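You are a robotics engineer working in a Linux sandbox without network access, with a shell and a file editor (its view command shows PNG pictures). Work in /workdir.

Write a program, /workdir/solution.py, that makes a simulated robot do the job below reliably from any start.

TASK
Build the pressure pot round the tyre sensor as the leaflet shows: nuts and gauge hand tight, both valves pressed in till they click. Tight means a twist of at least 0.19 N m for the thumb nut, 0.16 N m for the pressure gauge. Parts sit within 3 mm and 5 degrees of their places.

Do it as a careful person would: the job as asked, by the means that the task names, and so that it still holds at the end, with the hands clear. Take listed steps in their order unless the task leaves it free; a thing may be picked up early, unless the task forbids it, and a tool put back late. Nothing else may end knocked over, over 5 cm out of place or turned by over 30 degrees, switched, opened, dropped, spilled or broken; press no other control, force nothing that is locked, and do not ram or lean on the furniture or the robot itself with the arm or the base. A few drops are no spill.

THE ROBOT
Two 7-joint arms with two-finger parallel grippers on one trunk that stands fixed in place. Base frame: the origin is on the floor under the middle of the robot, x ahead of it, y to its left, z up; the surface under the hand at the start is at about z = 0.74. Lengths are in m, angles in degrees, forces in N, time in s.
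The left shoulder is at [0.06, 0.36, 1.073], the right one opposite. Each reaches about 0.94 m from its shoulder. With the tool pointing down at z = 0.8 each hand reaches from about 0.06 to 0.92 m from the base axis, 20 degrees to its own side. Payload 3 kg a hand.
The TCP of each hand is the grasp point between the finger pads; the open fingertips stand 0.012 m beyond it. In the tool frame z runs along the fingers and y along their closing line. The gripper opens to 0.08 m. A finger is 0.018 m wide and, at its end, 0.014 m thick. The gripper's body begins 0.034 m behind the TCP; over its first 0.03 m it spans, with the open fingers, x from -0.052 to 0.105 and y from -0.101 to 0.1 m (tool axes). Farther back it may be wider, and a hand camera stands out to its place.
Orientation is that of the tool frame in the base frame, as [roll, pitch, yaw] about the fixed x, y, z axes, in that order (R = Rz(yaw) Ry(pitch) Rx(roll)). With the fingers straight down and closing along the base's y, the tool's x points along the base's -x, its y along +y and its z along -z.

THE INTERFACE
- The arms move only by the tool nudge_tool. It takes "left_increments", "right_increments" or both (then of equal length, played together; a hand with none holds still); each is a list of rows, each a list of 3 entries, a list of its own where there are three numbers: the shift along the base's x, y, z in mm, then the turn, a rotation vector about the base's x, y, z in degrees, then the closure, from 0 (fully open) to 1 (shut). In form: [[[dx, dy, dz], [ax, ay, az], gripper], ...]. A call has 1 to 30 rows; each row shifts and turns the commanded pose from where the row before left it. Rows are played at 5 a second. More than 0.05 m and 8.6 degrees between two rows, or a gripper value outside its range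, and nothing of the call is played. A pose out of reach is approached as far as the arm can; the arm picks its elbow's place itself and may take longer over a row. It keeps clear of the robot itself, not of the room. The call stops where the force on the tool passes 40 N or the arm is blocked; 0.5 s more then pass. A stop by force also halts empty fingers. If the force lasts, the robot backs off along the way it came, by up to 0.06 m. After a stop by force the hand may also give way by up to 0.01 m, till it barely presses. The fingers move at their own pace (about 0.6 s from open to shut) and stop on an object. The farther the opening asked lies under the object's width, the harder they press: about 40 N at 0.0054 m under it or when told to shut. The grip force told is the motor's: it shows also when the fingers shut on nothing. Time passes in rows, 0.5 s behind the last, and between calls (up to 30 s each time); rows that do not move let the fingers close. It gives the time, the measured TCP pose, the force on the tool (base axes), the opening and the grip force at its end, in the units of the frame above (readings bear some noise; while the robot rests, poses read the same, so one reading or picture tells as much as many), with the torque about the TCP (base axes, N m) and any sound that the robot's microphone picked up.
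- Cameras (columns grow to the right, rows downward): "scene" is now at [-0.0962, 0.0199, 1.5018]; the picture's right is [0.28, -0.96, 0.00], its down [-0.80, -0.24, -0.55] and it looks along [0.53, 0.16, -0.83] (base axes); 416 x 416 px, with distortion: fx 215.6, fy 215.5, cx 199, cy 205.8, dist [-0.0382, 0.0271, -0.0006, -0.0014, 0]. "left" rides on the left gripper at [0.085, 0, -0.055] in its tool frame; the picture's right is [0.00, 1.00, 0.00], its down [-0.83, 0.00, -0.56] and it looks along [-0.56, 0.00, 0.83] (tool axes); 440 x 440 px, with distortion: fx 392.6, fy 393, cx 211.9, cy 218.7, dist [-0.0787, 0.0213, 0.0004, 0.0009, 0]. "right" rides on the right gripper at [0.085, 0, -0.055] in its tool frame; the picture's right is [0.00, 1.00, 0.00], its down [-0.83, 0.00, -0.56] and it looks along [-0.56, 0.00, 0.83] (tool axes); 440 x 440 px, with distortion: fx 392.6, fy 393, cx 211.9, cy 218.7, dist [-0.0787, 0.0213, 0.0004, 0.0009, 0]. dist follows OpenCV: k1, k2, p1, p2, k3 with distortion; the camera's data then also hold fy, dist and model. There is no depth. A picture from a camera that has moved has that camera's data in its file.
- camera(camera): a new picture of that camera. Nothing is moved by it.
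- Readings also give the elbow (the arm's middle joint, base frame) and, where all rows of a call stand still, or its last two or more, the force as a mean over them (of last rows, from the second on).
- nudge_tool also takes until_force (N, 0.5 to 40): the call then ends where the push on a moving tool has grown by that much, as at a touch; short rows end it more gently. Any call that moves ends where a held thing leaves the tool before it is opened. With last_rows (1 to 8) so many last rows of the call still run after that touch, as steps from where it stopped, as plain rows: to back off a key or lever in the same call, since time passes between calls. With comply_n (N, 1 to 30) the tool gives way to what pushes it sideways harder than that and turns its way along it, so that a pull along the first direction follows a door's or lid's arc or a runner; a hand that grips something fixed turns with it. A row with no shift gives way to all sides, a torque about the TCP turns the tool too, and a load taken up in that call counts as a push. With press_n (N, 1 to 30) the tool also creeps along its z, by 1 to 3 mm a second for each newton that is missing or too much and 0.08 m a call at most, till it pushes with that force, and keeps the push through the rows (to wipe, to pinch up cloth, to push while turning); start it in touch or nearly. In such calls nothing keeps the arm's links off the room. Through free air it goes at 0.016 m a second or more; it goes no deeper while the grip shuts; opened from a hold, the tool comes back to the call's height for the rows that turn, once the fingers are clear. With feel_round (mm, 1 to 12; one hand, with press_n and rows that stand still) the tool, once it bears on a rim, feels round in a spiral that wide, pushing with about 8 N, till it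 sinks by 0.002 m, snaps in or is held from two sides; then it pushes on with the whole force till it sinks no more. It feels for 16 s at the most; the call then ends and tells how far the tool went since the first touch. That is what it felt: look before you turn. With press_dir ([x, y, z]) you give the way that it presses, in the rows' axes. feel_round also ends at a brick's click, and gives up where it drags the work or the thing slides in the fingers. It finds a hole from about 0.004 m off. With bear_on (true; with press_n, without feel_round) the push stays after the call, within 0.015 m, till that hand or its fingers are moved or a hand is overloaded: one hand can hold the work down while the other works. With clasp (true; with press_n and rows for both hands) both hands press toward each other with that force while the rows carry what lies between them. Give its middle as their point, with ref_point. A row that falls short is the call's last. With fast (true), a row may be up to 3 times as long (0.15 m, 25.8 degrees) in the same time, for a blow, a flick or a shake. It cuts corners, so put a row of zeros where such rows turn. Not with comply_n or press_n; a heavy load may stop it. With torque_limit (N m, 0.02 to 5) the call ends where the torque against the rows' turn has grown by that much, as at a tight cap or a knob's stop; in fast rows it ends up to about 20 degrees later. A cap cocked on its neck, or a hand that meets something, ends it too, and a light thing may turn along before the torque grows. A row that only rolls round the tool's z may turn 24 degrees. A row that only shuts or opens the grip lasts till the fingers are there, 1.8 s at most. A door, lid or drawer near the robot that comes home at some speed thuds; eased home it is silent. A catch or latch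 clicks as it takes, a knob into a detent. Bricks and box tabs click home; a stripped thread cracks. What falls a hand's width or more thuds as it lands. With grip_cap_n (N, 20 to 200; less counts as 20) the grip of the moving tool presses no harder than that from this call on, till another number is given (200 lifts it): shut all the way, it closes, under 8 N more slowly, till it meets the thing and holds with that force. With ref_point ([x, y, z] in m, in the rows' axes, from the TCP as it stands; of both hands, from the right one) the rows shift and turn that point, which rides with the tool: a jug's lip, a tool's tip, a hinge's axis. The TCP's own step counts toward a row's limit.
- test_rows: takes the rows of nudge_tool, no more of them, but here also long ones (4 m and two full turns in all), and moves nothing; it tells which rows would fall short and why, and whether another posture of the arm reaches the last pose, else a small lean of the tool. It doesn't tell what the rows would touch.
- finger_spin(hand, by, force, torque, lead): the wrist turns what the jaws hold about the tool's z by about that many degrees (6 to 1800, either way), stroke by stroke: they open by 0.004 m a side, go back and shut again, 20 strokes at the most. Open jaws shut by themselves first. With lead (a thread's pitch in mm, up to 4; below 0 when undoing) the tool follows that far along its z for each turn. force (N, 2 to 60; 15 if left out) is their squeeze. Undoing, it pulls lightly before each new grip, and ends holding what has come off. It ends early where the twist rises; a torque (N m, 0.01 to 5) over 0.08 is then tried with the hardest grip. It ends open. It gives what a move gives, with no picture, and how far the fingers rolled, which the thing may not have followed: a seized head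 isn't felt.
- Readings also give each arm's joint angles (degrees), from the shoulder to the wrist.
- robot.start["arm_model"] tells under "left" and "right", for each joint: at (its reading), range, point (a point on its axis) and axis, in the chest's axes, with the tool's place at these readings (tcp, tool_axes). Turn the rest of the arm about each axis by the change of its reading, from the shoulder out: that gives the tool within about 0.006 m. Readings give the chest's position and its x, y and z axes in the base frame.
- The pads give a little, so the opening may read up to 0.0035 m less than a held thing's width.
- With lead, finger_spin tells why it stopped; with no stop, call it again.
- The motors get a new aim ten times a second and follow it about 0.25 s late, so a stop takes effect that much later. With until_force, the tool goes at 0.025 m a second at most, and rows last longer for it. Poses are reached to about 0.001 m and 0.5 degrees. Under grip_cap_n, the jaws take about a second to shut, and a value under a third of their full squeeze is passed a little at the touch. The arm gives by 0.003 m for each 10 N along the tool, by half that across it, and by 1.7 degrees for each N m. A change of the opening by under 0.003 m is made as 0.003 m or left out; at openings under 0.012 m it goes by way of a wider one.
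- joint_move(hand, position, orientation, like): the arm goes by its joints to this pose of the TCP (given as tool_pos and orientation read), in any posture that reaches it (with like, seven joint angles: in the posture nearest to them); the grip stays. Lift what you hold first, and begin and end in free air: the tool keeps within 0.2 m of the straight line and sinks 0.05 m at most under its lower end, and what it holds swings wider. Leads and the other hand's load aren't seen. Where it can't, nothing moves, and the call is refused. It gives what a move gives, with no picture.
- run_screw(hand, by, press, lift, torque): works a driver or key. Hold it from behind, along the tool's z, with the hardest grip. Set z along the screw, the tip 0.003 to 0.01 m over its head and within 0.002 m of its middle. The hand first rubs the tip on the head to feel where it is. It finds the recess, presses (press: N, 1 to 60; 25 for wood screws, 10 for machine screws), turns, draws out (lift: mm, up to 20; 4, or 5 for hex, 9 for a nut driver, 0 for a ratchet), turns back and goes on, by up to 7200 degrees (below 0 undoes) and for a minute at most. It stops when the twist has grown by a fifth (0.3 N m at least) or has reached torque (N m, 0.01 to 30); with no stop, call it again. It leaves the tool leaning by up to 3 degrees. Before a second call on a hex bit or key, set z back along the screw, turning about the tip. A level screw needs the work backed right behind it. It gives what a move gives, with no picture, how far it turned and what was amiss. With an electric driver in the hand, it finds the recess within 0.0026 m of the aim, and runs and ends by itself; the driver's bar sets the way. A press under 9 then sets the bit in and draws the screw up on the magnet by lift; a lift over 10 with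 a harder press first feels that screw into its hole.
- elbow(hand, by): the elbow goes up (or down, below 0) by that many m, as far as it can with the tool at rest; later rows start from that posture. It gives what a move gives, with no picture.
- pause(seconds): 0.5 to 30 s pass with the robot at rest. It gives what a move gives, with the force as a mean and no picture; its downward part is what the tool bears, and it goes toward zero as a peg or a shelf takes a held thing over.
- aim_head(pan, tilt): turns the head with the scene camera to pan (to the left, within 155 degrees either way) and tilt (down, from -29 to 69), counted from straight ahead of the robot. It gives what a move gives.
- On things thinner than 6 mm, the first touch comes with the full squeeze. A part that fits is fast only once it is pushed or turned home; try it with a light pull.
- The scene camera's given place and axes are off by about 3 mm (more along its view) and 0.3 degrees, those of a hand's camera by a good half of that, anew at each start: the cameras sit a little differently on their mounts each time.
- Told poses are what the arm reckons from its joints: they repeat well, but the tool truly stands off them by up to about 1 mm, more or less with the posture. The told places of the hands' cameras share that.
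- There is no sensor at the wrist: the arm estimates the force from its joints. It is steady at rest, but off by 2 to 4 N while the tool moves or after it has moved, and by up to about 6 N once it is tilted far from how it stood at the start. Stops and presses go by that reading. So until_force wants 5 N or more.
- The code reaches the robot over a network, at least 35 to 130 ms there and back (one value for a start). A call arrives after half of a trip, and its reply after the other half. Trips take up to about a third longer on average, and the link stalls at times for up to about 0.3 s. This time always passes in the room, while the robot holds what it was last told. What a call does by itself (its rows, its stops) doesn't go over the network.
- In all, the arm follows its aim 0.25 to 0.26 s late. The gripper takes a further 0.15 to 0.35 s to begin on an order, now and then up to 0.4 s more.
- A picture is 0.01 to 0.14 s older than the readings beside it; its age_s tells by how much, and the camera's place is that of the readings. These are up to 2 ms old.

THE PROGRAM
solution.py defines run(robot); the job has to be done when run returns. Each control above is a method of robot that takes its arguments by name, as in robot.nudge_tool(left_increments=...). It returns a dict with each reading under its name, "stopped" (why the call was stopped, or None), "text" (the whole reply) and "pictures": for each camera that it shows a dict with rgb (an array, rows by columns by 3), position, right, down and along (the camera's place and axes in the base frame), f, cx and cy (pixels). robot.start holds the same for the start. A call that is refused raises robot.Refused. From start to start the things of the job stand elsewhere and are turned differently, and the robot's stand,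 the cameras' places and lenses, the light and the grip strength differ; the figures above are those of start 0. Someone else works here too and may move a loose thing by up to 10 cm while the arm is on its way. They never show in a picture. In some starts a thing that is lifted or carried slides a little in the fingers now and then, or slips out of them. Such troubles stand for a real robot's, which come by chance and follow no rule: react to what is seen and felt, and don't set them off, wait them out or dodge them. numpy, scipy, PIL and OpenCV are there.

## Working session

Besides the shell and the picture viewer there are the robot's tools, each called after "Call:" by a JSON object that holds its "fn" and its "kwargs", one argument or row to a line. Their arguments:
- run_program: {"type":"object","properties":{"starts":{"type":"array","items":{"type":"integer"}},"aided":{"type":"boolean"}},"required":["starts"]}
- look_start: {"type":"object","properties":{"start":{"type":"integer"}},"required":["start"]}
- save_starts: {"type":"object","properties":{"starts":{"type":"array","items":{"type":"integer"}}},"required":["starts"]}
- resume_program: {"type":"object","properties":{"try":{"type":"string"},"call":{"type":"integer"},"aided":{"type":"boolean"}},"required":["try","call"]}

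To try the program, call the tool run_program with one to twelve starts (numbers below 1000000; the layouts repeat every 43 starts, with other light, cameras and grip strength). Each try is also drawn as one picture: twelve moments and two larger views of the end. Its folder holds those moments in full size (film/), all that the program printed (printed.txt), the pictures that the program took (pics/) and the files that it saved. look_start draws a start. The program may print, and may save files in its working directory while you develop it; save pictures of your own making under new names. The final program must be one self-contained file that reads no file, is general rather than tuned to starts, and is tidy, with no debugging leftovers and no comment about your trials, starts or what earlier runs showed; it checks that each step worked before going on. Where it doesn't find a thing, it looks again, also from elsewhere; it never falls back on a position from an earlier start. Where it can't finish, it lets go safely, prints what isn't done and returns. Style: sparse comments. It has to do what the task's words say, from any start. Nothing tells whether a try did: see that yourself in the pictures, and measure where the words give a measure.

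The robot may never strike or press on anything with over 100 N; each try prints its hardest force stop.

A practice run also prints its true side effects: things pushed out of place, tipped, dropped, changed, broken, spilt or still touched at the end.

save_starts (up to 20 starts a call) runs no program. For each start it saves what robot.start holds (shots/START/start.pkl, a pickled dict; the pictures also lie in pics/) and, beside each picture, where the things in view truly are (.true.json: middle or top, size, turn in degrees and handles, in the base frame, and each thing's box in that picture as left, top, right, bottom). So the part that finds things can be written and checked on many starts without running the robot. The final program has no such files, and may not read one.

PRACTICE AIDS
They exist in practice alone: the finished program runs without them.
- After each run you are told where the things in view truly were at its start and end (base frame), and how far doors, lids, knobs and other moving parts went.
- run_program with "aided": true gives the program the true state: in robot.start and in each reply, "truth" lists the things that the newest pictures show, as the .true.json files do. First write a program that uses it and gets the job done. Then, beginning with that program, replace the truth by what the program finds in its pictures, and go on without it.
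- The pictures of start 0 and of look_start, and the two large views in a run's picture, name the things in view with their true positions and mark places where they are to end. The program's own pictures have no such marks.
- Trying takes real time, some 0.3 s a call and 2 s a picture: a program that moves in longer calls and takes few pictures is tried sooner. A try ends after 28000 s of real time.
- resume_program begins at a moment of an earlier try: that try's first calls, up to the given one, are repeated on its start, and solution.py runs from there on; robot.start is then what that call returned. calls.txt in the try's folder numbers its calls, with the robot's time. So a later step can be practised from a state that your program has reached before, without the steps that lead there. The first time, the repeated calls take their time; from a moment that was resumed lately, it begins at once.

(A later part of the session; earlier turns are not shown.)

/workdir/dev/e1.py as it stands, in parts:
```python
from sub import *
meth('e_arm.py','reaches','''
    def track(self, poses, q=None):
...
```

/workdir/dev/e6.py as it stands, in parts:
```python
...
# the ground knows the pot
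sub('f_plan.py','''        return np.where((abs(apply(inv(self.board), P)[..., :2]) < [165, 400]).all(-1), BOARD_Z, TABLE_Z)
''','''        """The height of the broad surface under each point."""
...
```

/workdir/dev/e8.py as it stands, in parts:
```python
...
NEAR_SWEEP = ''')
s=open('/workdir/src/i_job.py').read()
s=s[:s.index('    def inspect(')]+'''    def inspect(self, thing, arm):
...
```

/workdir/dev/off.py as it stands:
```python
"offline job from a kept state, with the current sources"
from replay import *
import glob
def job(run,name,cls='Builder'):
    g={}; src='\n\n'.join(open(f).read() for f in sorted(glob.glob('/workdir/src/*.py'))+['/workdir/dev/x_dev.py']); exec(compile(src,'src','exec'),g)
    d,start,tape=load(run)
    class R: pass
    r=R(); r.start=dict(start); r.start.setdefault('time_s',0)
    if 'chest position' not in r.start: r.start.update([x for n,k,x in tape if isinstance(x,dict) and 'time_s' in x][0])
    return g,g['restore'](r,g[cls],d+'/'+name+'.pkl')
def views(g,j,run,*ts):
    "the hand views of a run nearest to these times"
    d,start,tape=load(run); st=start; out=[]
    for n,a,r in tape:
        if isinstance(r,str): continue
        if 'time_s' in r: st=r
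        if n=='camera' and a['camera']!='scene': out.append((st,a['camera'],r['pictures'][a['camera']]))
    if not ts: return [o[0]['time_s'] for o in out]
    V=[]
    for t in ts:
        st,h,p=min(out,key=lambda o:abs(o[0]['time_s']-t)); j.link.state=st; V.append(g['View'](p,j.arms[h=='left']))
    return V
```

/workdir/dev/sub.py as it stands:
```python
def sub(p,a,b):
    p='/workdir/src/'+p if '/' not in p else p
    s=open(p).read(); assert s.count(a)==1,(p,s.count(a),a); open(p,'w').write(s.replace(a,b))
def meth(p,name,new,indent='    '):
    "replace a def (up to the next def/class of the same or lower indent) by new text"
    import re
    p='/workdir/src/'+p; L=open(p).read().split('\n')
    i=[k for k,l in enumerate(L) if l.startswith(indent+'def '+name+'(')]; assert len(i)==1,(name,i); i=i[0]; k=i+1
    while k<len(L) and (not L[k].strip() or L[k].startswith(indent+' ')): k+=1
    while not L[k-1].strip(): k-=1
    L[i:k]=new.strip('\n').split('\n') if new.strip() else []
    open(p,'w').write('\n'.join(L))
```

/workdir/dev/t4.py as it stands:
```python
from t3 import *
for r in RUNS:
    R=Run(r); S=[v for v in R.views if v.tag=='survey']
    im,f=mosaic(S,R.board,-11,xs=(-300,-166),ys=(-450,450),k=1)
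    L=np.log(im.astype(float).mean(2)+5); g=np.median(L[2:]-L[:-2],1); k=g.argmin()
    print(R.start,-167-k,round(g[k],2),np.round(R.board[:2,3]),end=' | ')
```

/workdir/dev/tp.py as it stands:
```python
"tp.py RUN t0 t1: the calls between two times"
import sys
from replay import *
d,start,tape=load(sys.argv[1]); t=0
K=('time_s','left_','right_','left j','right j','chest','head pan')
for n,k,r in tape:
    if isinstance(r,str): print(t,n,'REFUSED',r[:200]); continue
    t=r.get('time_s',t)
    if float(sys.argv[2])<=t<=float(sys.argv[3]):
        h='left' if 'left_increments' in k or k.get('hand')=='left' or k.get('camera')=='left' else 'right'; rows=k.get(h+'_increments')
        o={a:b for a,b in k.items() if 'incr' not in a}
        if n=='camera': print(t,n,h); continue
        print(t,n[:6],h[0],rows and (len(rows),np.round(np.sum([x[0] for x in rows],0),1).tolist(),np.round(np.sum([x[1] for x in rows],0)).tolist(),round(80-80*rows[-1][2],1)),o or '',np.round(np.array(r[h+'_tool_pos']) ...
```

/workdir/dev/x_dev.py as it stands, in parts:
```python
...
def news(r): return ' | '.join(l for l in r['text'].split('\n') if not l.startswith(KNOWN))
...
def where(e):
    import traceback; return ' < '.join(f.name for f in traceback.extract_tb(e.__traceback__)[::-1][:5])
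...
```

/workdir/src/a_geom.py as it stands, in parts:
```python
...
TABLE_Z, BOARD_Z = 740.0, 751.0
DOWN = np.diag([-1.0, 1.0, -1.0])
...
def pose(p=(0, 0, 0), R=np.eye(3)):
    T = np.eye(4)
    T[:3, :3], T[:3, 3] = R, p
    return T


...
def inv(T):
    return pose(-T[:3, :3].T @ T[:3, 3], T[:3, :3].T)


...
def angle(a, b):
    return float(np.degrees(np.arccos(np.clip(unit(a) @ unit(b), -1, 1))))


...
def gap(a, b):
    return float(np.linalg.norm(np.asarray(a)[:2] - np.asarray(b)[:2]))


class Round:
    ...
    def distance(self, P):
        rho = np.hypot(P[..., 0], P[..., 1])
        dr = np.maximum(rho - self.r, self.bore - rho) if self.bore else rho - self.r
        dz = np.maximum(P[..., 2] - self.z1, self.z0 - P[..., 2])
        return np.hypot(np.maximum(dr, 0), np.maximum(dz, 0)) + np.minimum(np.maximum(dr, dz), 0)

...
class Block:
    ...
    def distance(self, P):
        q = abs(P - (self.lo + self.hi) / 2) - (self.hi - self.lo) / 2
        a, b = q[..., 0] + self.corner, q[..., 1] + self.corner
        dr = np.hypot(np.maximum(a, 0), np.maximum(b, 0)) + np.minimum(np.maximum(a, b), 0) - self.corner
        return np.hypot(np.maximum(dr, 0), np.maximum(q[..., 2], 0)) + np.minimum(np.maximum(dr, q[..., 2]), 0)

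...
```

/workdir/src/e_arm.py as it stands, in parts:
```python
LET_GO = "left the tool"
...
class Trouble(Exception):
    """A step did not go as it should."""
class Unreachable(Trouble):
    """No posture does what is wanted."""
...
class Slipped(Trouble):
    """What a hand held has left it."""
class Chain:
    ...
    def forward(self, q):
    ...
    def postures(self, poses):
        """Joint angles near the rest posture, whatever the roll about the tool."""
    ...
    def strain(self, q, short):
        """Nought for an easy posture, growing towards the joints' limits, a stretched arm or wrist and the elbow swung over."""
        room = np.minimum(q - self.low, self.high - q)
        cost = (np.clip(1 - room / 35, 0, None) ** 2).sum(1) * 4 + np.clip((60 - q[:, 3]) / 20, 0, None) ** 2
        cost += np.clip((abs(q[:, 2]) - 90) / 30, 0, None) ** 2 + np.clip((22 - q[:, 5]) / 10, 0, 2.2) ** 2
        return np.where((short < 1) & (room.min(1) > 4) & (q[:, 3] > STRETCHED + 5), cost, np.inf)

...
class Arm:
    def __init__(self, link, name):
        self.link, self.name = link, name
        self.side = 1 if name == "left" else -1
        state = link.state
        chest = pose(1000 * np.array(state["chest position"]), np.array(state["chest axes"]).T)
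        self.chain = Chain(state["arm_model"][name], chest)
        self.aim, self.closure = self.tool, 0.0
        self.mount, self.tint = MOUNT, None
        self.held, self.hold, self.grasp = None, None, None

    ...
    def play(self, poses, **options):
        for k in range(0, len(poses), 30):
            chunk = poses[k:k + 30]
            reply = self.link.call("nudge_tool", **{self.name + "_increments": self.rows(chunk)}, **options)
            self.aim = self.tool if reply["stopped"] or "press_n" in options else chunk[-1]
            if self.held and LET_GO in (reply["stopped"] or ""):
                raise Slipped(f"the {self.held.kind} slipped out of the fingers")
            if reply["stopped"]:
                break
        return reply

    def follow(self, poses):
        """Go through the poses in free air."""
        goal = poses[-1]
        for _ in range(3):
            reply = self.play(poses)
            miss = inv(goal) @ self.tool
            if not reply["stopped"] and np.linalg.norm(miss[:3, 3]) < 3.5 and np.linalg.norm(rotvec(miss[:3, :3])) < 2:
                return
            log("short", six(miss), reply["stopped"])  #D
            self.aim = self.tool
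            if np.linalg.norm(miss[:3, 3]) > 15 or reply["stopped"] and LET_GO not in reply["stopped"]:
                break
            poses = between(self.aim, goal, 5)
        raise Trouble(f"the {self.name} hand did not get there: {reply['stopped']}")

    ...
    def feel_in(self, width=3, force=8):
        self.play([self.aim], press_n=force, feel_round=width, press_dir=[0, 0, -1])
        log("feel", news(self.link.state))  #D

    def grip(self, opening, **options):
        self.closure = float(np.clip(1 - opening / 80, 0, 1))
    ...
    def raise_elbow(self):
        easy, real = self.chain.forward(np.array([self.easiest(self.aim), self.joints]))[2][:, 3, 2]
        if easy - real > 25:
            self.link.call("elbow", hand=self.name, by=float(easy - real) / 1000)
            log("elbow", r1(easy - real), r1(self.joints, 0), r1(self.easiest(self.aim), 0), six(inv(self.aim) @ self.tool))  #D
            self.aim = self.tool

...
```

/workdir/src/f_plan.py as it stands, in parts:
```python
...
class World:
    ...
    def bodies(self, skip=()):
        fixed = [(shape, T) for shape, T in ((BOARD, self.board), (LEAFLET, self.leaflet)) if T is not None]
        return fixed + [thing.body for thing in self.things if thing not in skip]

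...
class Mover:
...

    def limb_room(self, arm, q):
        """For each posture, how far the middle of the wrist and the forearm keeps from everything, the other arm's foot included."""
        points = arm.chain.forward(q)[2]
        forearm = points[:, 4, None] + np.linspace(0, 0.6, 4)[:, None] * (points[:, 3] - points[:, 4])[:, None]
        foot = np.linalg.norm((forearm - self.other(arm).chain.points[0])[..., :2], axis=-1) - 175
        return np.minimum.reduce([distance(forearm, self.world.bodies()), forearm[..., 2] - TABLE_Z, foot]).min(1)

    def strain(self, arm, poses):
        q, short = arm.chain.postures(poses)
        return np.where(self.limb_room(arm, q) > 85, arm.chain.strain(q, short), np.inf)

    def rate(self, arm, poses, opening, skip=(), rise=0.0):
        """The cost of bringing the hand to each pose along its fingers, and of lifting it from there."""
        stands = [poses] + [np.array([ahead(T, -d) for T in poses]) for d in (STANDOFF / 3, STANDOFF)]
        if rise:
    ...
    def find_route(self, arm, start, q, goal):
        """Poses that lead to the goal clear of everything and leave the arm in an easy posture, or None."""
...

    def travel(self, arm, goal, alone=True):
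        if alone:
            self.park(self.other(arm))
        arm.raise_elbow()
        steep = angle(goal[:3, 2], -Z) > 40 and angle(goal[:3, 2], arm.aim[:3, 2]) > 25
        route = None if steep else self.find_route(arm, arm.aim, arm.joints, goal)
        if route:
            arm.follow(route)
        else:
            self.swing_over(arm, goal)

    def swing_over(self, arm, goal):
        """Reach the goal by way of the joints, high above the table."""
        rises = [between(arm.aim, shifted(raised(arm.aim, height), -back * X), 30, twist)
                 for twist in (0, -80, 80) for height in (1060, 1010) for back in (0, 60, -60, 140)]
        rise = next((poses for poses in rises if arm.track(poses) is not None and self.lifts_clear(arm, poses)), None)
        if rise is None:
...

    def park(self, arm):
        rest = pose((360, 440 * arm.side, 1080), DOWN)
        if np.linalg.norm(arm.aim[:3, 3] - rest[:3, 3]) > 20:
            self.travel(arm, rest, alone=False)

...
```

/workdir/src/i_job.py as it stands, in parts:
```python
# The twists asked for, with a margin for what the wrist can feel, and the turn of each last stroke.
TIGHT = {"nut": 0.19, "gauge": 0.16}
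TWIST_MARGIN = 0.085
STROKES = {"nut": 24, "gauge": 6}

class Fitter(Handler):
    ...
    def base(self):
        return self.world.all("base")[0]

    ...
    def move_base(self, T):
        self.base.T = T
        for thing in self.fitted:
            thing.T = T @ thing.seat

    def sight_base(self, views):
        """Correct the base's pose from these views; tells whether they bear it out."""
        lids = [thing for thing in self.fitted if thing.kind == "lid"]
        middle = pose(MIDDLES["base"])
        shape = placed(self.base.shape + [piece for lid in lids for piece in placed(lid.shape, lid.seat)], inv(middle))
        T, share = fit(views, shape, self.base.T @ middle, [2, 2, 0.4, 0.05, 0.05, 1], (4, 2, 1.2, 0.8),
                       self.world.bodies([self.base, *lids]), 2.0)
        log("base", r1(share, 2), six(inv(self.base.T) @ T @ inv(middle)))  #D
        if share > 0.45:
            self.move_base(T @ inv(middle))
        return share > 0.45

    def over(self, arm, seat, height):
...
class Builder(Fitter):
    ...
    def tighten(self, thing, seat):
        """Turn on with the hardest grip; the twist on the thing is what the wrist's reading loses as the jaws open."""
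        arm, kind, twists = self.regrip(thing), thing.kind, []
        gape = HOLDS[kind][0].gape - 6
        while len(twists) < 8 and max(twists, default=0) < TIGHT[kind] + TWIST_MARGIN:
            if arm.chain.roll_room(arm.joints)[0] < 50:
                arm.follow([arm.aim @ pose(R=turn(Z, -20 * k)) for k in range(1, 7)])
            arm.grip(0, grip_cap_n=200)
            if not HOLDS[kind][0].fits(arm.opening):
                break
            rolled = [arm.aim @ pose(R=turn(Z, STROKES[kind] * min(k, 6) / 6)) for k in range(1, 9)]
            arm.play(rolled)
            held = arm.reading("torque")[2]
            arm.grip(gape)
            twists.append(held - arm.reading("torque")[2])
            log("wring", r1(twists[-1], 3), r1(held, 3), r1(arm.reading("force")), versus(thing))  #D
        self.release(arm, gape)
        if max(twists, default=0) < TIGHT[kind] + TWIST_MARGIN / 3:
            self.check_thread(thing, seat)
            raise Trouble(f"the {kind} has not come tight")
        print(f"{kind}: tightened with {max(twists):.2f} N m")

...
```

```bash
cd /workdir/dev; cat > /tmp/e3.py <<'EOF'
from sub import *
sub('i_job.py','''TIGHT = {"nut": 0.19, "gauge": 0.16}
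TWIST_MARGIN = 0.085
STROKES = {"nut": 24, "gauge": 6}''','''TIGHT = {"nut": 0.19, "gauge": 0.16}
TWIST_MARGINS = {"nut": 0.085, "gauge": 0.06}
STROKES = {"nut": 24, "gauge": 3}''')
sub('i_job.py','TIGHT[kind] + TWIST_MARGIN:','TIGHT[kind] + TWIST_MARGINS[kind]:')
sub('i_job.py','TIGHT[kind] + TWIST_MARGIN / 3:','TIGHT[kind] + TWIST_MARGINS[kind] / 3:')
sub('i_job.py','''        if share > 0.45:
            self.move_base(T @ inv(middle))
        return share > 0.45
''','''        borne_out = share > (0.34 if gap(T[:3, 3], self.base.centre) < 2.5 else 0.45)
        if borne_out:
            self.move_base(T @ inv(middle))
        return borne_out
''')
sub('e_arm.py','''        self.aim, self.closure = self.tool, 0.0
''','''        self.aim, self.closure = self.tool, 0.0
        self.rest, self.shunned = pose((360, 440 * self.side, 1080), DOWN), []
''')
sub('e_arm.py','''            if self.held and LET_GO in (reply["stopped"] or ""):
                raise Slipped(f"the {self.held.kind} slipped out of the fingers")
            if reply["stopped"]:
                break
        return reply
''','''            if reply["stopped"]:
                self.check_hold()
                break
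        return reply

    def check_hold(self):
        if self.held and (LET_GO in (self.link.state["stopped"] or "") or self.opening < self.grasp.width / 3):
            raise Slipped(f"the {self.held.kind} slipped out of the fingers")
''')
sub('e_arm.py','''news(self.link.state))  #D
        self.aim = self.tool''','''news(self.link.state))  #D
        self.aim = self.tool
        self.check_hold()''')
meth('f_plan.py','limb_room','''    def limb_room(self, arm, q):
        """For each posture, how far the wrist and the forearm keep from everything, the other arm's foot and resting hand included."""
        points, other = arm.chain.forward(q)[2], self.other(arm)
        forearm = points[:, 4, None] + np.linspace(0, 0.6, 4)[:, None] * (points[:, 3] - points[:, 4])[:, None]
        posts = [np.linalg.norm((forearm - post)[..., :2], axis=-1) - radius
                 for post, radius in ((other.chain.points[0], 175), (other.rest[:3, 3], 125))]
        return np.minimum.reduce([distance(forearm, self.world.bodies()), forearm[..., 2] - TABLE_Z, *posts]).min(1)
''')
meth('f_plan.py','strain','''    def strain(self, arm, poses):
        q, short = arm.chain.postures(poses)
        cost = np.where(self.limb_room(arm, q) > 85, arm.chain.strain(q, short), np.inf)
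        for T in arm.shunned:
            cost += 6 * (np.linalg.norm(poses[:, :3, 3] - T[:3, 3], axis=1) < 40) * (poses[:, :3, 2] @ T[:3, 2] > 0.96)
        return cost
''')
meth('f_plan.py','travel','''    def travel(self, arm, goal, alone=True):
        """Take a hand to a pose; one that it fails to reach is shunned from then on."""
        if alone:
            self.park(self.other(arm))
        arm.raise_elbow()
        steep = angle(goal[:3, 2], -Z) > 40 and angle(goal[:3, 2], arm.aim[:3, 2]) > 25
        route = None if steep else self.find_route(arm, arm.aim, arm.joints, goal)
        try:
            if route:
                arm.follow(route)
            else:
                self.swing_over(arm, goal)
        except Unreachable:
            arm.shunned.append(goal)
            raise
''')
sub('e_arm.py','raise Trouble(f"the {self.name} hand did not get there','raise Unreachable(f"the {self.name} hand did not get there')
meth('f_plan.py','park','''    def park(self, arm):
        if np.linalg.norm(arm.aim[:3, 3] - arm.rest[:3, 3]) > 20:
            self.travel(arm, arm.rest, alone=False)
''')
EOF
PYTHONPATH=. python3 /tmp/e3.py; grep -v "versus\|wring\|spin\|roll" ../runs/039_start18/log.txt | cut -c1-150 | grep -v " base \| grip 0.[6-9]"
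```

```text
  28 leaflet 1.0 [882.4, 29.1, 740.0, -0.0, 0.0, -2.9] [874.4, 22.1, 0.0, 0.0, 0.0, -3.7]
  47 STEP 0 safety valve
  60 measure safety valve 0.76 0.61 [477.6, -33.8, 776.9, -102.7, 145.8, -2.0]
  60 restage inf 13.4 [477.6, -33.8, 776.9, 4.1, 177.9, -0.1]
  82 confirm 0.52 1.6 0.69
  92 elbow 26.9 [21.0, 44.0, 22.0, 100.0, -6.0, 61.0, -153.0] [25.0, 43.0, 17.0, 100.0, -3.0, 61.0, -156.0] [-0.2, 1.1, -0.2, -0.1, 0.1, 0.2]
  97 jump [22.0, 11.0, 36.0, 118.0, -78.0, 49.0, -71.0] [21.0, 11.0, 37.0, 118.0, -78.0, 49.0, -71.0] [-0.9, 0.4, -0.2, 0.1, 0.0, 0.1] 
 124 measure safety valve 0.8 0.69 [520.1, -122.6, 756.7, 0.2, 84.5, 0.7]
 133 confirm 0.92 0.7 0.67
 142 fetched right 4.2 open 18.3 [7.3, 0.0, 36.8, -0.0, -104.0, -0.0]
 152 jump [20.0, -0.0, 8.0, 136.0, 112.0, 51.0, 42.0] [31.0, -1.0, -4.0, 136.0, 112.0, 51.0, 42.0] [-0.4, 0.6, 0.4, 0.2, 0.0, 0.0] 
 162 lower True [-0.3, -0.0, 8.5] [-2.1, 0.9, 3.9]
 179 feel the right tool went since the first touch: [-0.0003, 0.0011, -0.005]
 179 depth 3.3
 195 short [-1.7, -3.1, 1.9, 1.3, -0.2, 0.0] None
 196 lean 0.62 [1.4, 0.8, 0.0] [0.2, -0.0, 5.1, -1.9, -1.9, 0.0]
 201 touch [1.8, 1.0, 7.1] [0.3, 0.8, 0.8]
 207 heard snap
 207 push 3 17.3 6 [0.2, 0.1, 1.8] [2.1, 2.7, 11.7]
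 210 STEP 1 filler valve
 224 measure filler valve 0.89 0.66 [484.4, -295.1, 759.0, -6.4, 89.8, 3.8]
 224 restage inf 13.0 [484.4, -295.1, 759.0, -5.1, 89.9, 5.1]
 260 jump [-4.0, -60.0, -12.0, 164.0, -11.0, 76.0, -8.0] [-4.0, -60.0, -13.0, 164.0, -11.0, 76.0, -7.0] [0.4, 0.2, -0.2, -0.0, -0.0, 0.0] 
 265 confirm 0.89 2.1 0.66
 301 measure filler valve 0.9 0.65 [542.5, -226.5, 759.0, 69.4, 69.3, -69.2]
 301 restage inf 11.0 [542.5, -226.5, 759.0, 69.4, 69.4, -69.2]
 332 confirm 0.89 1.9 0.77
 347 jump [-12.0, -8.0, 27.0, 140.0, -96.0, 36.0, -55.0] [-11.0, -9.0, 26.0, 140.0, -97.0, 36.0, -55.0] [-0.2, -0.3, 0.4, 0.0, -0.2, -0.2] stops so fa
 368 measure filler valve 0.87 0.79 [668.2, -277.2, 753.2, -1.6, -0.8, -0.0]
 373 elbow 37.5 [-14.0, 32.0, 21.0, 111.0, -9.0, 42.0, -109.0] [5.0, 30.0, 1.0, 111.0, 6.0, 42.0, -119.0] [-0.2, 0.4, 0.2, 0.2, -0.1, -0.1]
 375 confirm 0.82 0.8 0.72
 384 fetched right 1.3 open 17.0 [0.0, 0.0, 27.5, 0.0, 180.0, 0.0]
 389 grip 0.59 [-0.8, 0.0, -0.9, 0.6, -2.1, 0.0] 17.0
 390 grip 0.58 [0.0, 0.0, -0.0, 0.2, 0.4, 0.0] 17.0
 396 lower True [-0.0, -0.3, 10.4] [-0.8, -0.4, 1.6]
 402 feel the right tool went since the first touch: [0.0001, 0.0002, -0.0039] | stops so far: 1, the hardest at 40 N | stopped in row 1 (right hand):
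 402 depth 5.9
 408 lean 0.79 [1.5, 0.0, 0.0] [-0.0, 0.1, 5.7, 1.0, -1.5, 0.0]
 416 touch [1.9, 0.6, 7.0] [0.1, 0.5, 1.9]
 422 heard snap
 422 push 3 17.0 6 [0.0, -0.4, 1.8] [1.1, -0.7, 15.3]
 425 STEP 2 sensor
 429 measure sensor 0.72 0.75 [487.4, 21.8, 747.7, -8.9, -12.6, 63.4]
 429 restage 9.3 6.9 [487.4, 21.8, 747.7, -8.9, -12.6, 63.4]
 436 confirm 0.53 0.0 0.7
 459 measure sensor 0.75 0.68 [540.3, -122.7, 749.6, -0.2, 0.2, 0.0]
 463 confirm 0.63 1.9 0.74
 472 fetched right 4.9 open 66.0 [7.5, 0.0, 19.0, 180.0, -0.0, 0.0]
 475 grip 0.45 [-1.0, -0.0, -0.6, 0.5, 0.0, 0.2] 66.0
 477 grip 0.44 [0.1, 0.0, -0.2, -0.1, 0.6, -0.2] 66.0
 483 lower False [-0.5, -0.4, 0.9] [-0.3, 0.6, 1.1]
 494 inspect 0.75 [0.7, -0.5, 0.4, 0.3, -0.1, -0.2] TRUE d=[-17.8, -0.7, -1.8] tilt 0/0 yaw -90.0 z 0.79
 494 STEP 3 seal
 504 short [2.7, -1.9, -3.2, -0.2, -0.0, 0.2] None
 507 measure seal 0.86 0.8 [594.6, 383.9, 758.4, -0.3, 0.4, -0.0]
 512 confirm 0.65 0.0 0.85
 522 fetched left 4.2 open 5.9 [0.0, 52.4, 13.5, 0.0, 180.0, 0.0]
 535 lower False [-0.0, -0.0, 13.9] [-2.0, 1.2, -0.4]
 539 lower True [0.1, -0.5, 10.6] [-1.6, 0.2, 0.2]
 546 elbow 29.0 [14.0, 50.0, 19.0, 82.0, -19.0, 52.0, -99.0] [21.0, 48.0, 9.0, 82.0, -9.0, 50.0, -105.0] [0.5, 0.2, -0.2, 0.0, -0.0, 0.0]
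 551 inspect 0.72 [0.4, -1.1, 5.1, 4.2, 1.7, 0.0] TRUE d=[-0.7, 0.5, -1.0] tilt 5/4 yaw -127.0 z 0.774
 567 inspect 0.67 [0.1, -0.3, 0.3, -0.1, -0.4, 0.0] TRUE d=[-1.0, -0.1, -1.0] tilt 0/0 yaw -127.0 z 0.769
 567 STEP 4 tube
 573 measure tube 0.51 0.59 [541.3, 227.9, 750.3, 0.0, -0.2, -0.0]
 576 confirm 0.24 2.3 0.56
 585 fetched left 2.0 open 6.2 [0.0, 51.4, 54.0, 0.0, 180.0, 0.0]
 590 grip 0.47 [-0.2, 0.3, -0.7, -0.1, -0.2, -0.1] 6.2
 592 grip 0.48 [0.0, 0.1, -0.0, 0.0, 0.0, 0.0] 6.2
 601 lower False [-0.2, 0.1, 8.3] [-0.2, -0.3, -0.3]
 601 grip 0.5 [-0.1, -0.0, 0.2, -0.1, 0.2, -0.0] 6.2
 605 lower True [-0.1, 0.0, 0.7] [-1.5, 0.6, -0.2]
 615 inspect 0.5 [-1.3, 0.1, 0.5, 0.3, 0.7, 0.0] TRUE d=[-0.8, -0.1, -0.9] tilt 0/0 yaw -4.0 z 0.799
 615 STEP 5 seal
 623 measure seal 0.87 0.81 [744.5, 385.5, 757.7, -0.3, 0.3, -0.0]
 629 confirm 0.65 0.0 0.84
 639 fetched left 0.5 open 5.9 [0.0, 52.4, 13.5, 0.0, 180.0, 0.0]
 649 lower False [0.3, 0.4, 4.0] [-2.9, -0.2, -0.2]
 651 lower False [-0.3, -0.2, 0.2] [-2.5, -0.1, 4.1]
 661 inspect 0.74 [0.1, -0.8, 0.2, 0.1, -0.1, 0.0] TRUE d=[0.2, 0.5, -0.9] tilt 0/0 yaw -132.0 z 0.829
 661 STEP 6 lid
 673 measure lid 0.98 0.72 [746.0, -135.1, 758.8, 0.1, 0.1, 0.6]
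 680 confirm 0.78 0.0 0.74
 690 fetched right 1.2 open 31.3 [0.0, 0.0, 24.0, 23.5, -178.5, -0.0]
 691 elbow 29.5 [7.0, 51.0, 14.0, 82.0, -15.0, 49.0, -109.0] [14.0, 49.0, 5.0, 83.0, -5.0, 48.0, -115.0] [1.6, -0.6, 0.1, -0.1, 0.1, 0.0]
 695 grip 0.57 [-0.8, -0.0, -1.3, 0.1, 0.1, 0.1] 31.3
 698 grip 0.55 [0.0, -0.0, -0.1, -0.0, 0.1, 0.0] 31.3
 700 grip 0.55 [0.0, 0.0, -0.0, 0.0, 0.0, 0.0] 31.3
 708 lower False [0.1, -0.0, 1.3] [-1.9, 0.3, 2.7]
 719 inspect 0.72 [0.0, -0.3, -0.0, -0.2, 0.1, 0.4] TRUE d=[3.9, 6.7, -1.0] tilt 0/0 yaw 151.0 z 0.846
 719 STEP 7 washer
 725 measure washer 0.88 0.67 [631.3, -151.3, 758.3, 0.2, 0.6, 0.0]
 731 confirm 0.67 0.4 0.62
 741 fetched right 1.9 open 16.1 [0.0, 0.0, 7.5, 0.0, 180.0, 0.0]
 751 lower False [0.5, -0.0, 6.7] [-0.8, -0.3, 1.8]
 764 inspect 0.7 [-0.0, 0.2, -0.0, 1.6, -1.1, 0.0] TRUE d=[0.4, -0.8, -0.2] tilt 0/1 yaw 174.0 z 0.841
 764 STEP 8 washer
 769 measure washer 0.86 0.77 [632.2, -206.4, 758.3, -0.7, -0.1, -0.0]
 771 confirm 0.82 0.5 0.81
 780 fetched right 1.6 open 17.0 [0.0, 0.0, 7.5, 0.0, 180.0, 0.0]
 791 lower False [1.2, 0.5, 5.7] [-0.5, 2.1, 3.4]
 800 inspect 0.68 [-0.2, 0.1, 0.2, 0.6, -1.2, -0.0] TRUE d=[0.4, -0.9, -0.1] tilt 0/1 yaw -89.0 z 0.841
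 800 STEP 9 washer
 810 measure washer 0.88 0.71 [630.8, -96.3, 758.0, 0.9, 0.3, -0.0]
 817 confirm 0.82 0.5 0.79
 825 fetched right 2.5 open 16.1 [0.0, 0.0, 7.5, 0.0, 180.0, 0.0]
 832 lower True [0.5, -0.4, 8.4] [-1.1, 0.4, 2.4]
 842 inspect 0.68 [0.1, -0.1, 0.1, -0.2, -1.3, -0.0] TRUE d=[0.9, -0.3, 0.1] tilt 0/1 yaw -110.0 z 0.841
 842 STEP 10 nut
 847 measure nut 0.83 0.6 [778.4, -6.4, 750.8, -1.7, -1.0, -0.3]
 847 restage inf 6.9 [778.4, -6.4, 750.8, -1.7, -1.0, -0.3]
 856 confirm 0.79 1.7 0.66
 881 measure nut 0.86 0.61 [540.2, -125.0, 750.5, -0.8, -1.5, 0.2]
 885 confirm 0.82 0.7 0.45
 894 fetched right 1.3 open 23.2 [0.0, 0.0, 17.0, 0.0, 180.0, 0.0]
 897 grip 0.52 [-0.3, -0.0, -0.7, -0.1, -1.8, -0.0] 23.2
 899 grip 0.5 [0.0, 0.0, -0.0, -0.0, -0.2, -0.0] 23.2
 905 lower True [0.8, -0.3, 7.0] [-0.3, 0.9, 3.1]
 912 pull 6.0 6.0 [-0.1, 2.0, 0.9]
1078 inspect 0.58 [0.7, -0.4, -0.2, -1.0, 0.9, 0.0] TRUE d=[0.3, -0.6, -1.0] tilt 0/1 yaw -102.0 z 0.85
1078 STEP 11 nut
1095 measure nut 0.87 0.6 [791.7, 116.3, 749.4, -2.4, -1.3, 0.0]
1100 elbow 25.2 [4.0, 65.0, 24.0, 55.0, -20.0, 67.0, -125.0] [14.0, 63.0, 7.0, 55.0, -3.0, 66.0, -132.0] [-0.7, -0.8, -0.6, -0.0, -0.3, -0.4]
1101 confirm 0.85 0.5 0.6
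1110 fetched left 2.2 open 24.8 [0.0, 0.0, 17.0, 0.0, 180.0, 0.0]
1117 grip 0.53 [0.3, 0.1, -0.5, 0.5, -0.4, 0.0] 24.8
1118 grip 0.51 [0.0, 0.1, -0.0, 0.3, -0.0, 0.0] 24.8
1125 lower True [-0.1, 0.0, 5.5] [-0.8, 0.3, -0.1]
1131 pull 4.7 4.7 [-5.3, 0.1, 0.5]
1295 inspect 0.59 [0.4, 0.3, 0.3, 0.1, -3.3, -0.0] TRUE d=[-0.4, 0.9, -0.4] tilt 0/3 yaw 0.0 z 0.85
1295 STEP 12 nut
1306 measure nut 0.83 0.54 [630.1, -353.6, 742.1, 23.0, -2.1, 0.5]
1306 restage inf 4.8 [630.1, -353.6, 742.1, 19.1, 17.5, -93.5]
1314 confirm 0.87 0.0 0.58
1329 grip 0.39 [1.6, -0.1, -0.7, 0.2, 0.9, 0.1] 23.2
1341 measure nut 0.85 0.57 [542.3, -123.7, 750.5, 1.6, 0.5, 0.1]
1347 confirm 0.84 1.5 0.45
1356 fetched right 1.2 open 23.2 [0.0, 0.0, 17.0, 0.0, 180.0, 0.0]
1360 grip 0.44 [-0.0, 0.1, -2.1, -0.0, -1.5, 0.0] 23.2
1362 grip 0.4 [0.1, 0.0, -0.1, 0.4, 0.5, 0.0] 23.2
1368 lower True [0.0, -0.3, 6.7] [-1.1, 0.5, 0.8]
1375 pull 5.9 6.0 [-2.2, 0.9, -0.5]
1534 inspect 0.55 [-0.1, -0.7, 0.1, -2.5, 1.5, 0.0] TRUE d=[0.5, -0.3, -0.5] tilt 0/2 yaw -112.0 z 0.85
1534 STEP 13 nut
1555 >> nut: tightened with 0.47 N m
1555 STEP 14 nut
1578 >> nut: tightened with 0.47 N m
1578 STEP 15 nut
1596 >> nut: tightened with 0.40 N m
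1596 STEP 16 gauge
1601 measure gauge 0.97 0.87 [762.8, -275.4, 756.0, -0.3, 0.1, 0.0]
1604 confirm 0.59 1.5 0.81
1613 fetched right 0.8 open 48.7 [0.0, 0.0, 35.0, 0.0, 180.0, 0.0]
1626 lower True [0.1, -0.2, 3.8] [-0.3, 0.6, 0.4]
1632 pull 2.9 2.9 [-6.5, -3.4, 2.9]
1719 inspect 0.68 [-0.1, 0.1, -0.0, 0.0, 0.1, -0.0] TRUE d=[0.2, -0.8, 0.2] tilt 0/0 yaw 59.0 z 0.87
1719 STEP 17 gauge
1741 >> gauge: tightened with 1.03 N m
1761 >> nut: tightened with 0.35 N m
1789 >> nut: tightened with 0.31 N m
1806 >> nut: tightened with 0.31 N m
1810 >> The pot is built.
```

```bash
cd /workdir/dev; python3 tp.py 039_start18 265 300 | cut -c1-250; ls -t | head -40; cat lay.py; grep -l "plan_restage" *.py /tmp/*.py
```

```text
265.8 nudge_ l (20, [137.3, -733.7, -268.5], [0.0, -0.0, 6.0], 80.0)  [497.6, -294.5, 814.2] F [-0.3, 0.9, 1.0] Tz -0.22 w 80.0 0.0 
265.8 camera left
267.5 nudge_ l (1, [0.0, 0.0, 0.0], [0.0, 0.0, 0.0], 31.6)  [498.0, -294.4, 813.5] F [-1.4, 0.4, 0.3] Tz -0.01 w 31.6 0.1 
268.3 nudge_ l (1, [-0.2, 0.0, -8.1], [0.0, -0.0, -0.0], 31.6)  [498.0, -294.3, 806.2] F [0.5, -0.2, -0.3] Tz 0.12 w 31.6 0.1 
270.9 nudge_ l (10, [0.1, 0.0, -37.0], [-0.0, -0.0, -0.0], 31.6) {'until_force': 9} [497.3, -294.1, 769.0] F [-0.1, -0.3, 1.1] Tz -0.1 w 31.6 0.0 
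271.6 nudge_ l (1, [-0.1, 0.3, -1.9], [0.0, 0.0, -0.0], 31.6)  [497.4, -294.3, 766.5] F [-0.2, 1.4, 0.6] Tz 0.03 w 31.6 0.0 
272.4 nudge_ l (1, [-0.2, 0.5, -0.1], [-0.0, -0.0, -0.0], 31.6)  [497.3, -293.2, 766.7] F [0.6, 0.1, 1.0] Tz -0.04 w 31.6 0.0 
273.6 nudge_ l (1, [0.0, 0.0, 0.0], [-0.0, -0.0, -0.0], 0.0) {'grip_cap_n': 200} [497.3, -293.1, 766.6] F [0.5, 0.3, 1.0] Tz 0.0 w 16.7 40.1 
274.9 nudge_ l (4, [0.0, 0.0, 30.0], [-0.0, -0.0, 0.0], 0.0)  [497.1, -293.7, 796.3] F [-1.4, 1.1, -1.5] Tz -0.2 w 16.7 40.4 
278.1 nudge_ l (12, [44.9, 55.1, -6.7], [0.0, 0.0, -96.0], 0.0)  [542.1, -238.7, 789.3] F [0.0, 0.2, -1.6] Tz -0.07 w 16.7 40.3 
278.1 camera left
278.9 nudge_ l (1, [-0.0, -0.1, -14.4], [-1.0, -0.0, 0.0], 0.0)  [541.6, -239.1, 775.7] F [-0.1, 0.0, -0.5] Tz -0.11 w 16.7 39.6 
280.7 nudge_ l (6, [0.0, 0.0, -7.5], [0.0, -0.0, -0.0], 0.0) {'until_force': 5} [541.7, -238.1, 767.9] F [-1.3, -0.2, -0.2] Tz 0.17 w 16.7 39.7 
281.5 nudge_ l (1, [-0.0, -0.4, 2.2], [-0.0, -0.0, -0.0], 0.0)  [541.9, -239.4, 769.9] F [-0.5, -0.5, -2.2] Tz -0.11 w 16.7 40.0 
282.6 nudge_ l (1, [0.0, 0.0, 0.0], [-0.0, -0.0, -0.0], 31.6)  [541.9, -239.3, 769.9] F [-0.5, -0.5, -1.8] Tz -0.11 w 31.9 0.0 
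283.6 nudge_ l (2, [-0.0, 0.2, 14.0], [0.0, -0.0, -0.0], 31.6)  [541.7, -238.3, 783.8] F [-0.4, 0.4, -1.3] Tz -0.45 w 31.9 0.0 
284.6 nudge_ l (2, [-0.0, 0.5, 31.0], [0.0, -0.0, -0.0], 31.6)  [541.5, -238.2, 815.1] F [0.1, 1.4, -0.3] Tz -0.04 w 31.9 0.1 
286.6 nudge_ l (1, [0.0, 0.0, 0.0], [-0.0, -0.0, -0.0], 80.0) {'grip_cap_n': 200} [541.5, -238.3, 815.3] F [-0.4, 0.1, -0.1] Tz -0.05 w 80.0 0.1 
294.9 nudge_ l (19, [-181.7, 677.3, 267.1], [1.0, 1.0, 90.0], 80.0)  [359.5, 437.8, 1082.2] F [-2.5, 0.0, 0.3] Tz -0.22 w 80.0 0.0 
298.3 nudge_ r (10, [221.0, 191.6, -255.5], [-0.0, 34.0, 0.0], 80.0)  [581.6, -249.0, 824.9] F [-0.1, 0.8, 1.0] Tz 0.08 w 80.0 0.0 
298.3 camera right
x_epi.py
x_dev.py
mj.py
off.py
replay.py
x_part.py
x_nut.py
hv.py
x_wash.py
res.py
x_strip.py
e8.py
x_res.py
e7.py
e6.py
e5.py
e4.py
e3.py
b4.py
b3.py
e2.py
b2.py
b1.py
cv.py
pv.py
e1.py
jq2.py
jq.py
a8.py
a7.py
a6.py
a5.py
ba.py
a4.py
views.py
y_touch.py
tp.py
a3.py
sub.py
a2.py
import json,numpy as np,pickle,glob,collections
def things(s):
    out=[]
    for c in ('scene','left','right'):
        for x in json.load(open(f'/workdir/shots/{s}/pics/000_{c}.true.json'))['things']:
            if not any(y['name']==x['name'] and y['centre']==x['centre'] for y in out): out.append(x)
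    return out
if __name__=='__main__':
    D=collections.defaultdict(list)
    for s in range(43):
        t=things(s)
        b=[x for x in t if x['name']=='beige parts board']
        if not b: print(s,'no board',[x['name'] for x in t]); continue
        b=b[0]
        a=np.radians(b['yaw']+90); R=np.array([[np.cos(a),-np.sin(a)],[np.sin(a),np.cos(a)]])
        if s>34: print(s,b['centre'],b['yaw'])
        for x in t:
            p=R.T@(np.array(x['centre'][:2])-b['centre'][:2])
            D[x['name']].append((s,round(p[0]*1000),round(p[1]*1000),round(x['centre'][2]*1000),round(x['yaw']-b['yaw']),x['tilt'],x['centre'][:2]))
    for k,v in D.items():
        print(k,len(v))
        if k in('thumb nut','filler valve','safety valve','sealed tyre sensor'):
            print('  ',' '.join(f"{a[0]}:({a[1]},{a[2]},{a[3]};{a[4]},{a[5]})" for a in v))
        else:
            A=np.array([a[1:6] for a in v]); print('  ',A.min(0),A.max(0), A[:6].tolist())
        A=np.array([a[6] for a in v]); print('   world',A.min(0),A.max(0))
e7.py
/tmp/e2.py
/tmp/e4.py
/tmp/t4.py
/tmp/t6.py
/tmp/t9.py
```

```bash
cd /workdir/dev; python3 tp.py 039_start18 332 362 | cut -c1-330; cat e7.py | head -60; cat /tmp/t4.py | head -40
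```

```text
332.6 nudge_ r (15, [9.3, -34.3, -28.4], [25.0, -21.0, 117.0], 80.0)  [542.8, -277.9, 805.2] F [-0.9, 0.7, 0.2] Tz 0.01 w 80.0 0.0 
332.6 camera right
334.4 nudge_ r (1, [0.0, 0.0, 0.0], [0.0, 0.0, 0.0], 31.6)  [542.5, -277.8, 805.3] F [-0.6, 0.7, -0.2] Tz -0.06 w 31.9 0.0 
335.2 nudge_ r (1, [-0.1, 4.0, -6.8], [-1.0, -0.0, 0.0], 31.6)  [543.2, -273.8, 799.2] F [-0.3, 0.7, -0.2] Tz 0.09 w 31.9 0.0 
338.0 nudge_ r (10, [-0.0, 16.6, -33.1], [0.0, -0.0, -0.0], 31.6) {'until_force': 9} [542.8, -257.0, 766.0] F [-1.2, -0.1, 5.5] Tz 0.14 w 31.9 0.3 stopped in row 10 (right hand): the force on the tool passed its limit at 40 N (the readings are from after the stop); the commanded pose is now the measured one
338.8 nudge_ r (1, [-0.0, -0.4, 0.9], [0.0, 0.0, 0.0], 31.6)  [542.6, -256.8, 767.0] F [-0.3, 0.7, -0.4] Tz 0.09 w 31.9 0.0 
340.0 nudge_ r (1, [0.0, 0.0, 0.0], [0.0, 0.0, 0.0], 0.0) {'grip_cap_n': 200} [542.5, -256.7, 767.0] F [-0.4, 0.9, -0.4] Tz 0.08 w 16.4 40.1 
341.3 nudge_ r (4, [0.0, 0.0, 30.0], [-0.0, -0.0, -0.0], 0.0)  [542.5, -257.6, 796.5] F [-1.2, -0.2, -1.4] Tz -0.11 w 16.4 39.6 
343.7 nudge_ r (9, [0.0, 0.0, 263.1], [0.0, -0.0, -0.0], 0.0)  [542.0, -257.7, 1059.8] F [-0.3, 1.4, -0.4] Tz -0.07 w 16.4 39.8 
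347.8 joint_ r None {'hand': 'right', 'position': [0.6001148828608522, -0.27259757331684487, 1.06], 'like': [-10.629391663160096, -8.548929103218063, 25.548450058953563, 140.0095565383347, -96.52794568177434, 36.280863811885375, -54.587743208524955], 'orientation': [179.99999972320595, -63.00000002592296, -29.267506719292935]} [
349.8 nudge_ r (7, [59.6, -0.1, -249.8], [0.0, -0.0, -0.0], 0.0)  [660.5, -272.9, 810.1] F [1.1, 1.1, 1.7] Tz 0.05 w 16.4 40.2 
349.8 camera right
350.7 nudge_ r (1, [0.7, -0.4, -8.5], [-0.0, 0.0, 0.0], 0.0)  [660.3, -273.2, 801.9] F [2.2, 1.1, 1.5] Tz 0.12 w 16.4 39.5 
351.5 nudge_ r (1, [0.4, 0.1, -2.5], [0.0, 0.0, 0.0], 0.0)  [661.2, -273.1, 799.0] F [2.1, 1.0, 1.3] Tz 0.06 w 16.4 40.1 
352.3 nudge_ r (1, [-0.2, 0.1, -0.5], [0.0, 0.0, 0.0], 0.0)  [661.1, -272.5, 799.0] F [1.9, 0.9, 1.6] Tz -0.04 w 16.4 40.0 
353.0 nudge_ r (1, [-0.2, -0.3, -0.5], [0.0, 0.0, 0.0], 0.0)  [660.1, -272.6, 797.9] F [2.5, 1.0, 1.4] Tz -0.09 w 16.4 40.0 
353.8 nudge_ r (1, [0.5, -0.3, 0.3], [0.0, 0.0, 0.0], 0.0)  [661.3, -273.8, 797.8] F [2.1, 1.2, 1.0] Tz -0.04 w 16.4 40.6 
356.7 nudge_ r (11, [0.0, 0.0, -16.1], [0.0, -0.0, 0.0], 0.0) {'until_force': 5} [661.3, -272.8, 785.2] F [1.9, 1.0, 3.4] Tz 0.28 w 16.4 40.3 stopped in row 11 (right hand): the force on the tool changed by as much as was asked; the commanded pose now lies on the row's line, as far along as the tool got
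357.7 nudge_ r (1, [0.0, 0.0, 0.0], [0.0, 0.0, 0.0], 31.6)  [661.4, -273.9, 785.1] F [1.5, 1.2, 2.0] Tz 0.18 w 31.3 0.1 
358.6 nudge_ r (2, [-10.9, 6.2, 6.3], [0.0, -0.0, 0.0], 31.6)  [649.7, -267.7, 791.1] F [2.9, 0.5, 1.3] Tz 0.15 w 31.3 0.0 
359.6 nudge_ r (2, [-24.1, 13.6, 13.9], [0.0, -0.0, 0.0], 31.6)  [626.0, -253.3, 805.1] F [2.9, 0.1, 1.0] Tz 0.36 w 31.3 0.0 
361.2 nudge_ r (1, [0.0, 0.0, 0.0], [0.0, 0.0, 0.0], 80.0) {'grip_cap_n': 200} [626.0, -253.3, 805.0] F [2.8, 0.1, 1.1] Tz 0.37 w 80.0 0.1 
from sub import *
sub('h_handle.py','''
    def turned(self, R):
        other = copy.copy(self)
        other.tool = pose(R=R) @ self.tool
        return other
''','')
s=open('/workdir/src/h_handle.py').read()
s=s[:s.index('class Plan:')]+'''class Plan:
    """Which hand takes a thing in which hold, turned how far about the thing's axis."""

    def __init__(self, cost=np.inf, arm=None, hold=None, spin=np.eye(3)):
        self.cost, self.arm, self.hold, self.spin = cost, arm, hold, spin


class Handler(Finder):
    """Picks things up and puts them down."""

    def holder(self, thing):
        return next((arm for arm in self.arms if arm.held is thing), None)

    def rate_spins(self, arm, thing, T, hold, opening, rise=0.0):
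        """For each turn of a thing about its axis, the cost of holding it at this pose."""
        poses = np.array([T @ pose(R=R) @ hold.tool for R in SPINS[thing.kind]])
        return self.rate(arm, poses, opening, [thing], rise) + (abs(poses[:, 2, 1]) * 12) ** 2 / 3

    def plan_take(self, arm, thing, T, hold):
        cost = self.rate_spins(arm, thing, T, hold, hold.gape)
        return Plan(cost.min() + hold.cost, arm, hold, SPINS[thing.kind][cost.argmin()])

    def plan(self, thing, T, goal):
        """The cheapest way to take a thing from one pose to another in one grip."""
        best = Plan()
        for hold in sorted(HOLDS[thing.kind], key=lambda hold: hold.cost):
            for arm in self.arms:
                bias = (1.0 if thing.views and thing.views[0].arm is not arm else 0) - arm.side * T[1, 3] / 400 + 1.5
                if bias + hold.cost < best.cost:
                    plan = self.plan_take(arm, thing, T, hold)
                    plan.cost += bias
                    if plan.cost < best.cost:
                        plan.cost += self.rate_spins(arm, thing, goal, hold, hold.width + 6, 25).min()
                        best = min(best, plan, key=lambda plan: plan.cost)
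        return best

    def free_spots(self, thing):
        """Roomy places on the board, and on the lid once it is on."""
        world = self.world
        grid = apply(world.board, np.mgrid[-125:126:25, -350:351:25, :1].reshape(3, -1).T)
        bodies = [(BOARD[1:], world.board), (LEAFLET, world.leaflet)] + [other.body for other in world.things if other is not thing]
        room = np.minimum(distance(grid + 6 * Z, bodies), distance(grid + 60 * Z, bodies)) - RADII[thing.kind]
        merit = np.minimum(room, 70) - 0.12 * np.linalg.norm(grid[:, :2] - [480, 0], axis=1)
        spots = []
        for k in np.argsort(-merit):
            if room[k] > 12 and len(spots) < 3 and all(gap(grid[k], spot) > 110 for spot in spots):
                spots.append(grid[k])
        lids = [lid for lid in world.all("lid") if lid.seat is not None and thing.kind == "nut"]
        return spots + [apply(lid.T, 38 * heading(a) + LID_PLATE * Z) for lid in lids for a in (60, 180, 300)]

    def plan_restage(self, thing, takes, goal=None):
        """The cheapest of these grips for laying a thing down where it can be taken for its goal, and its pose at letting go."""
import sys; sys.path.insert(0,'/workdir/dev')
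from off import *
g,j=job('037_start31','k00_step'); globals().update(g)
print([t for t in views(g,j,'037_start31') if 360<t<490])
v=j.world.all('safety valve')[0]; T0=j.base.T@pose(SOCKETS[v.kind]-6*Z)
for ts in ((376,380),(478,483)):
    V=views(g,j,'037_start31',*ts); T,c,e=locate(v.kind,V,T0,j.world,[v],25); print(six(T),c,e,six(T0))
V=views(g,j,'037_start31',387); print([(s,six(T)) for s,T in search(v.kind,V,j.world,[v])])
import time
goal=j.base.T@pose(SOCKETS[v.kind]-VALVE_STEM*Z)
v.T=levelled(v); t=time.time(); p=j.plan(v,v.T,goal); print(p.cost)
takes=[j.plan_take(a,v,v.T,h) for h in HOLDS[v.kind]+LOOSE_HOLDS[v.kind] for a in j.arms]; p,f=j.plan_restage(v,takes,goal); print(p.cost,p.arm.name,six(f),time.time()-t)
```

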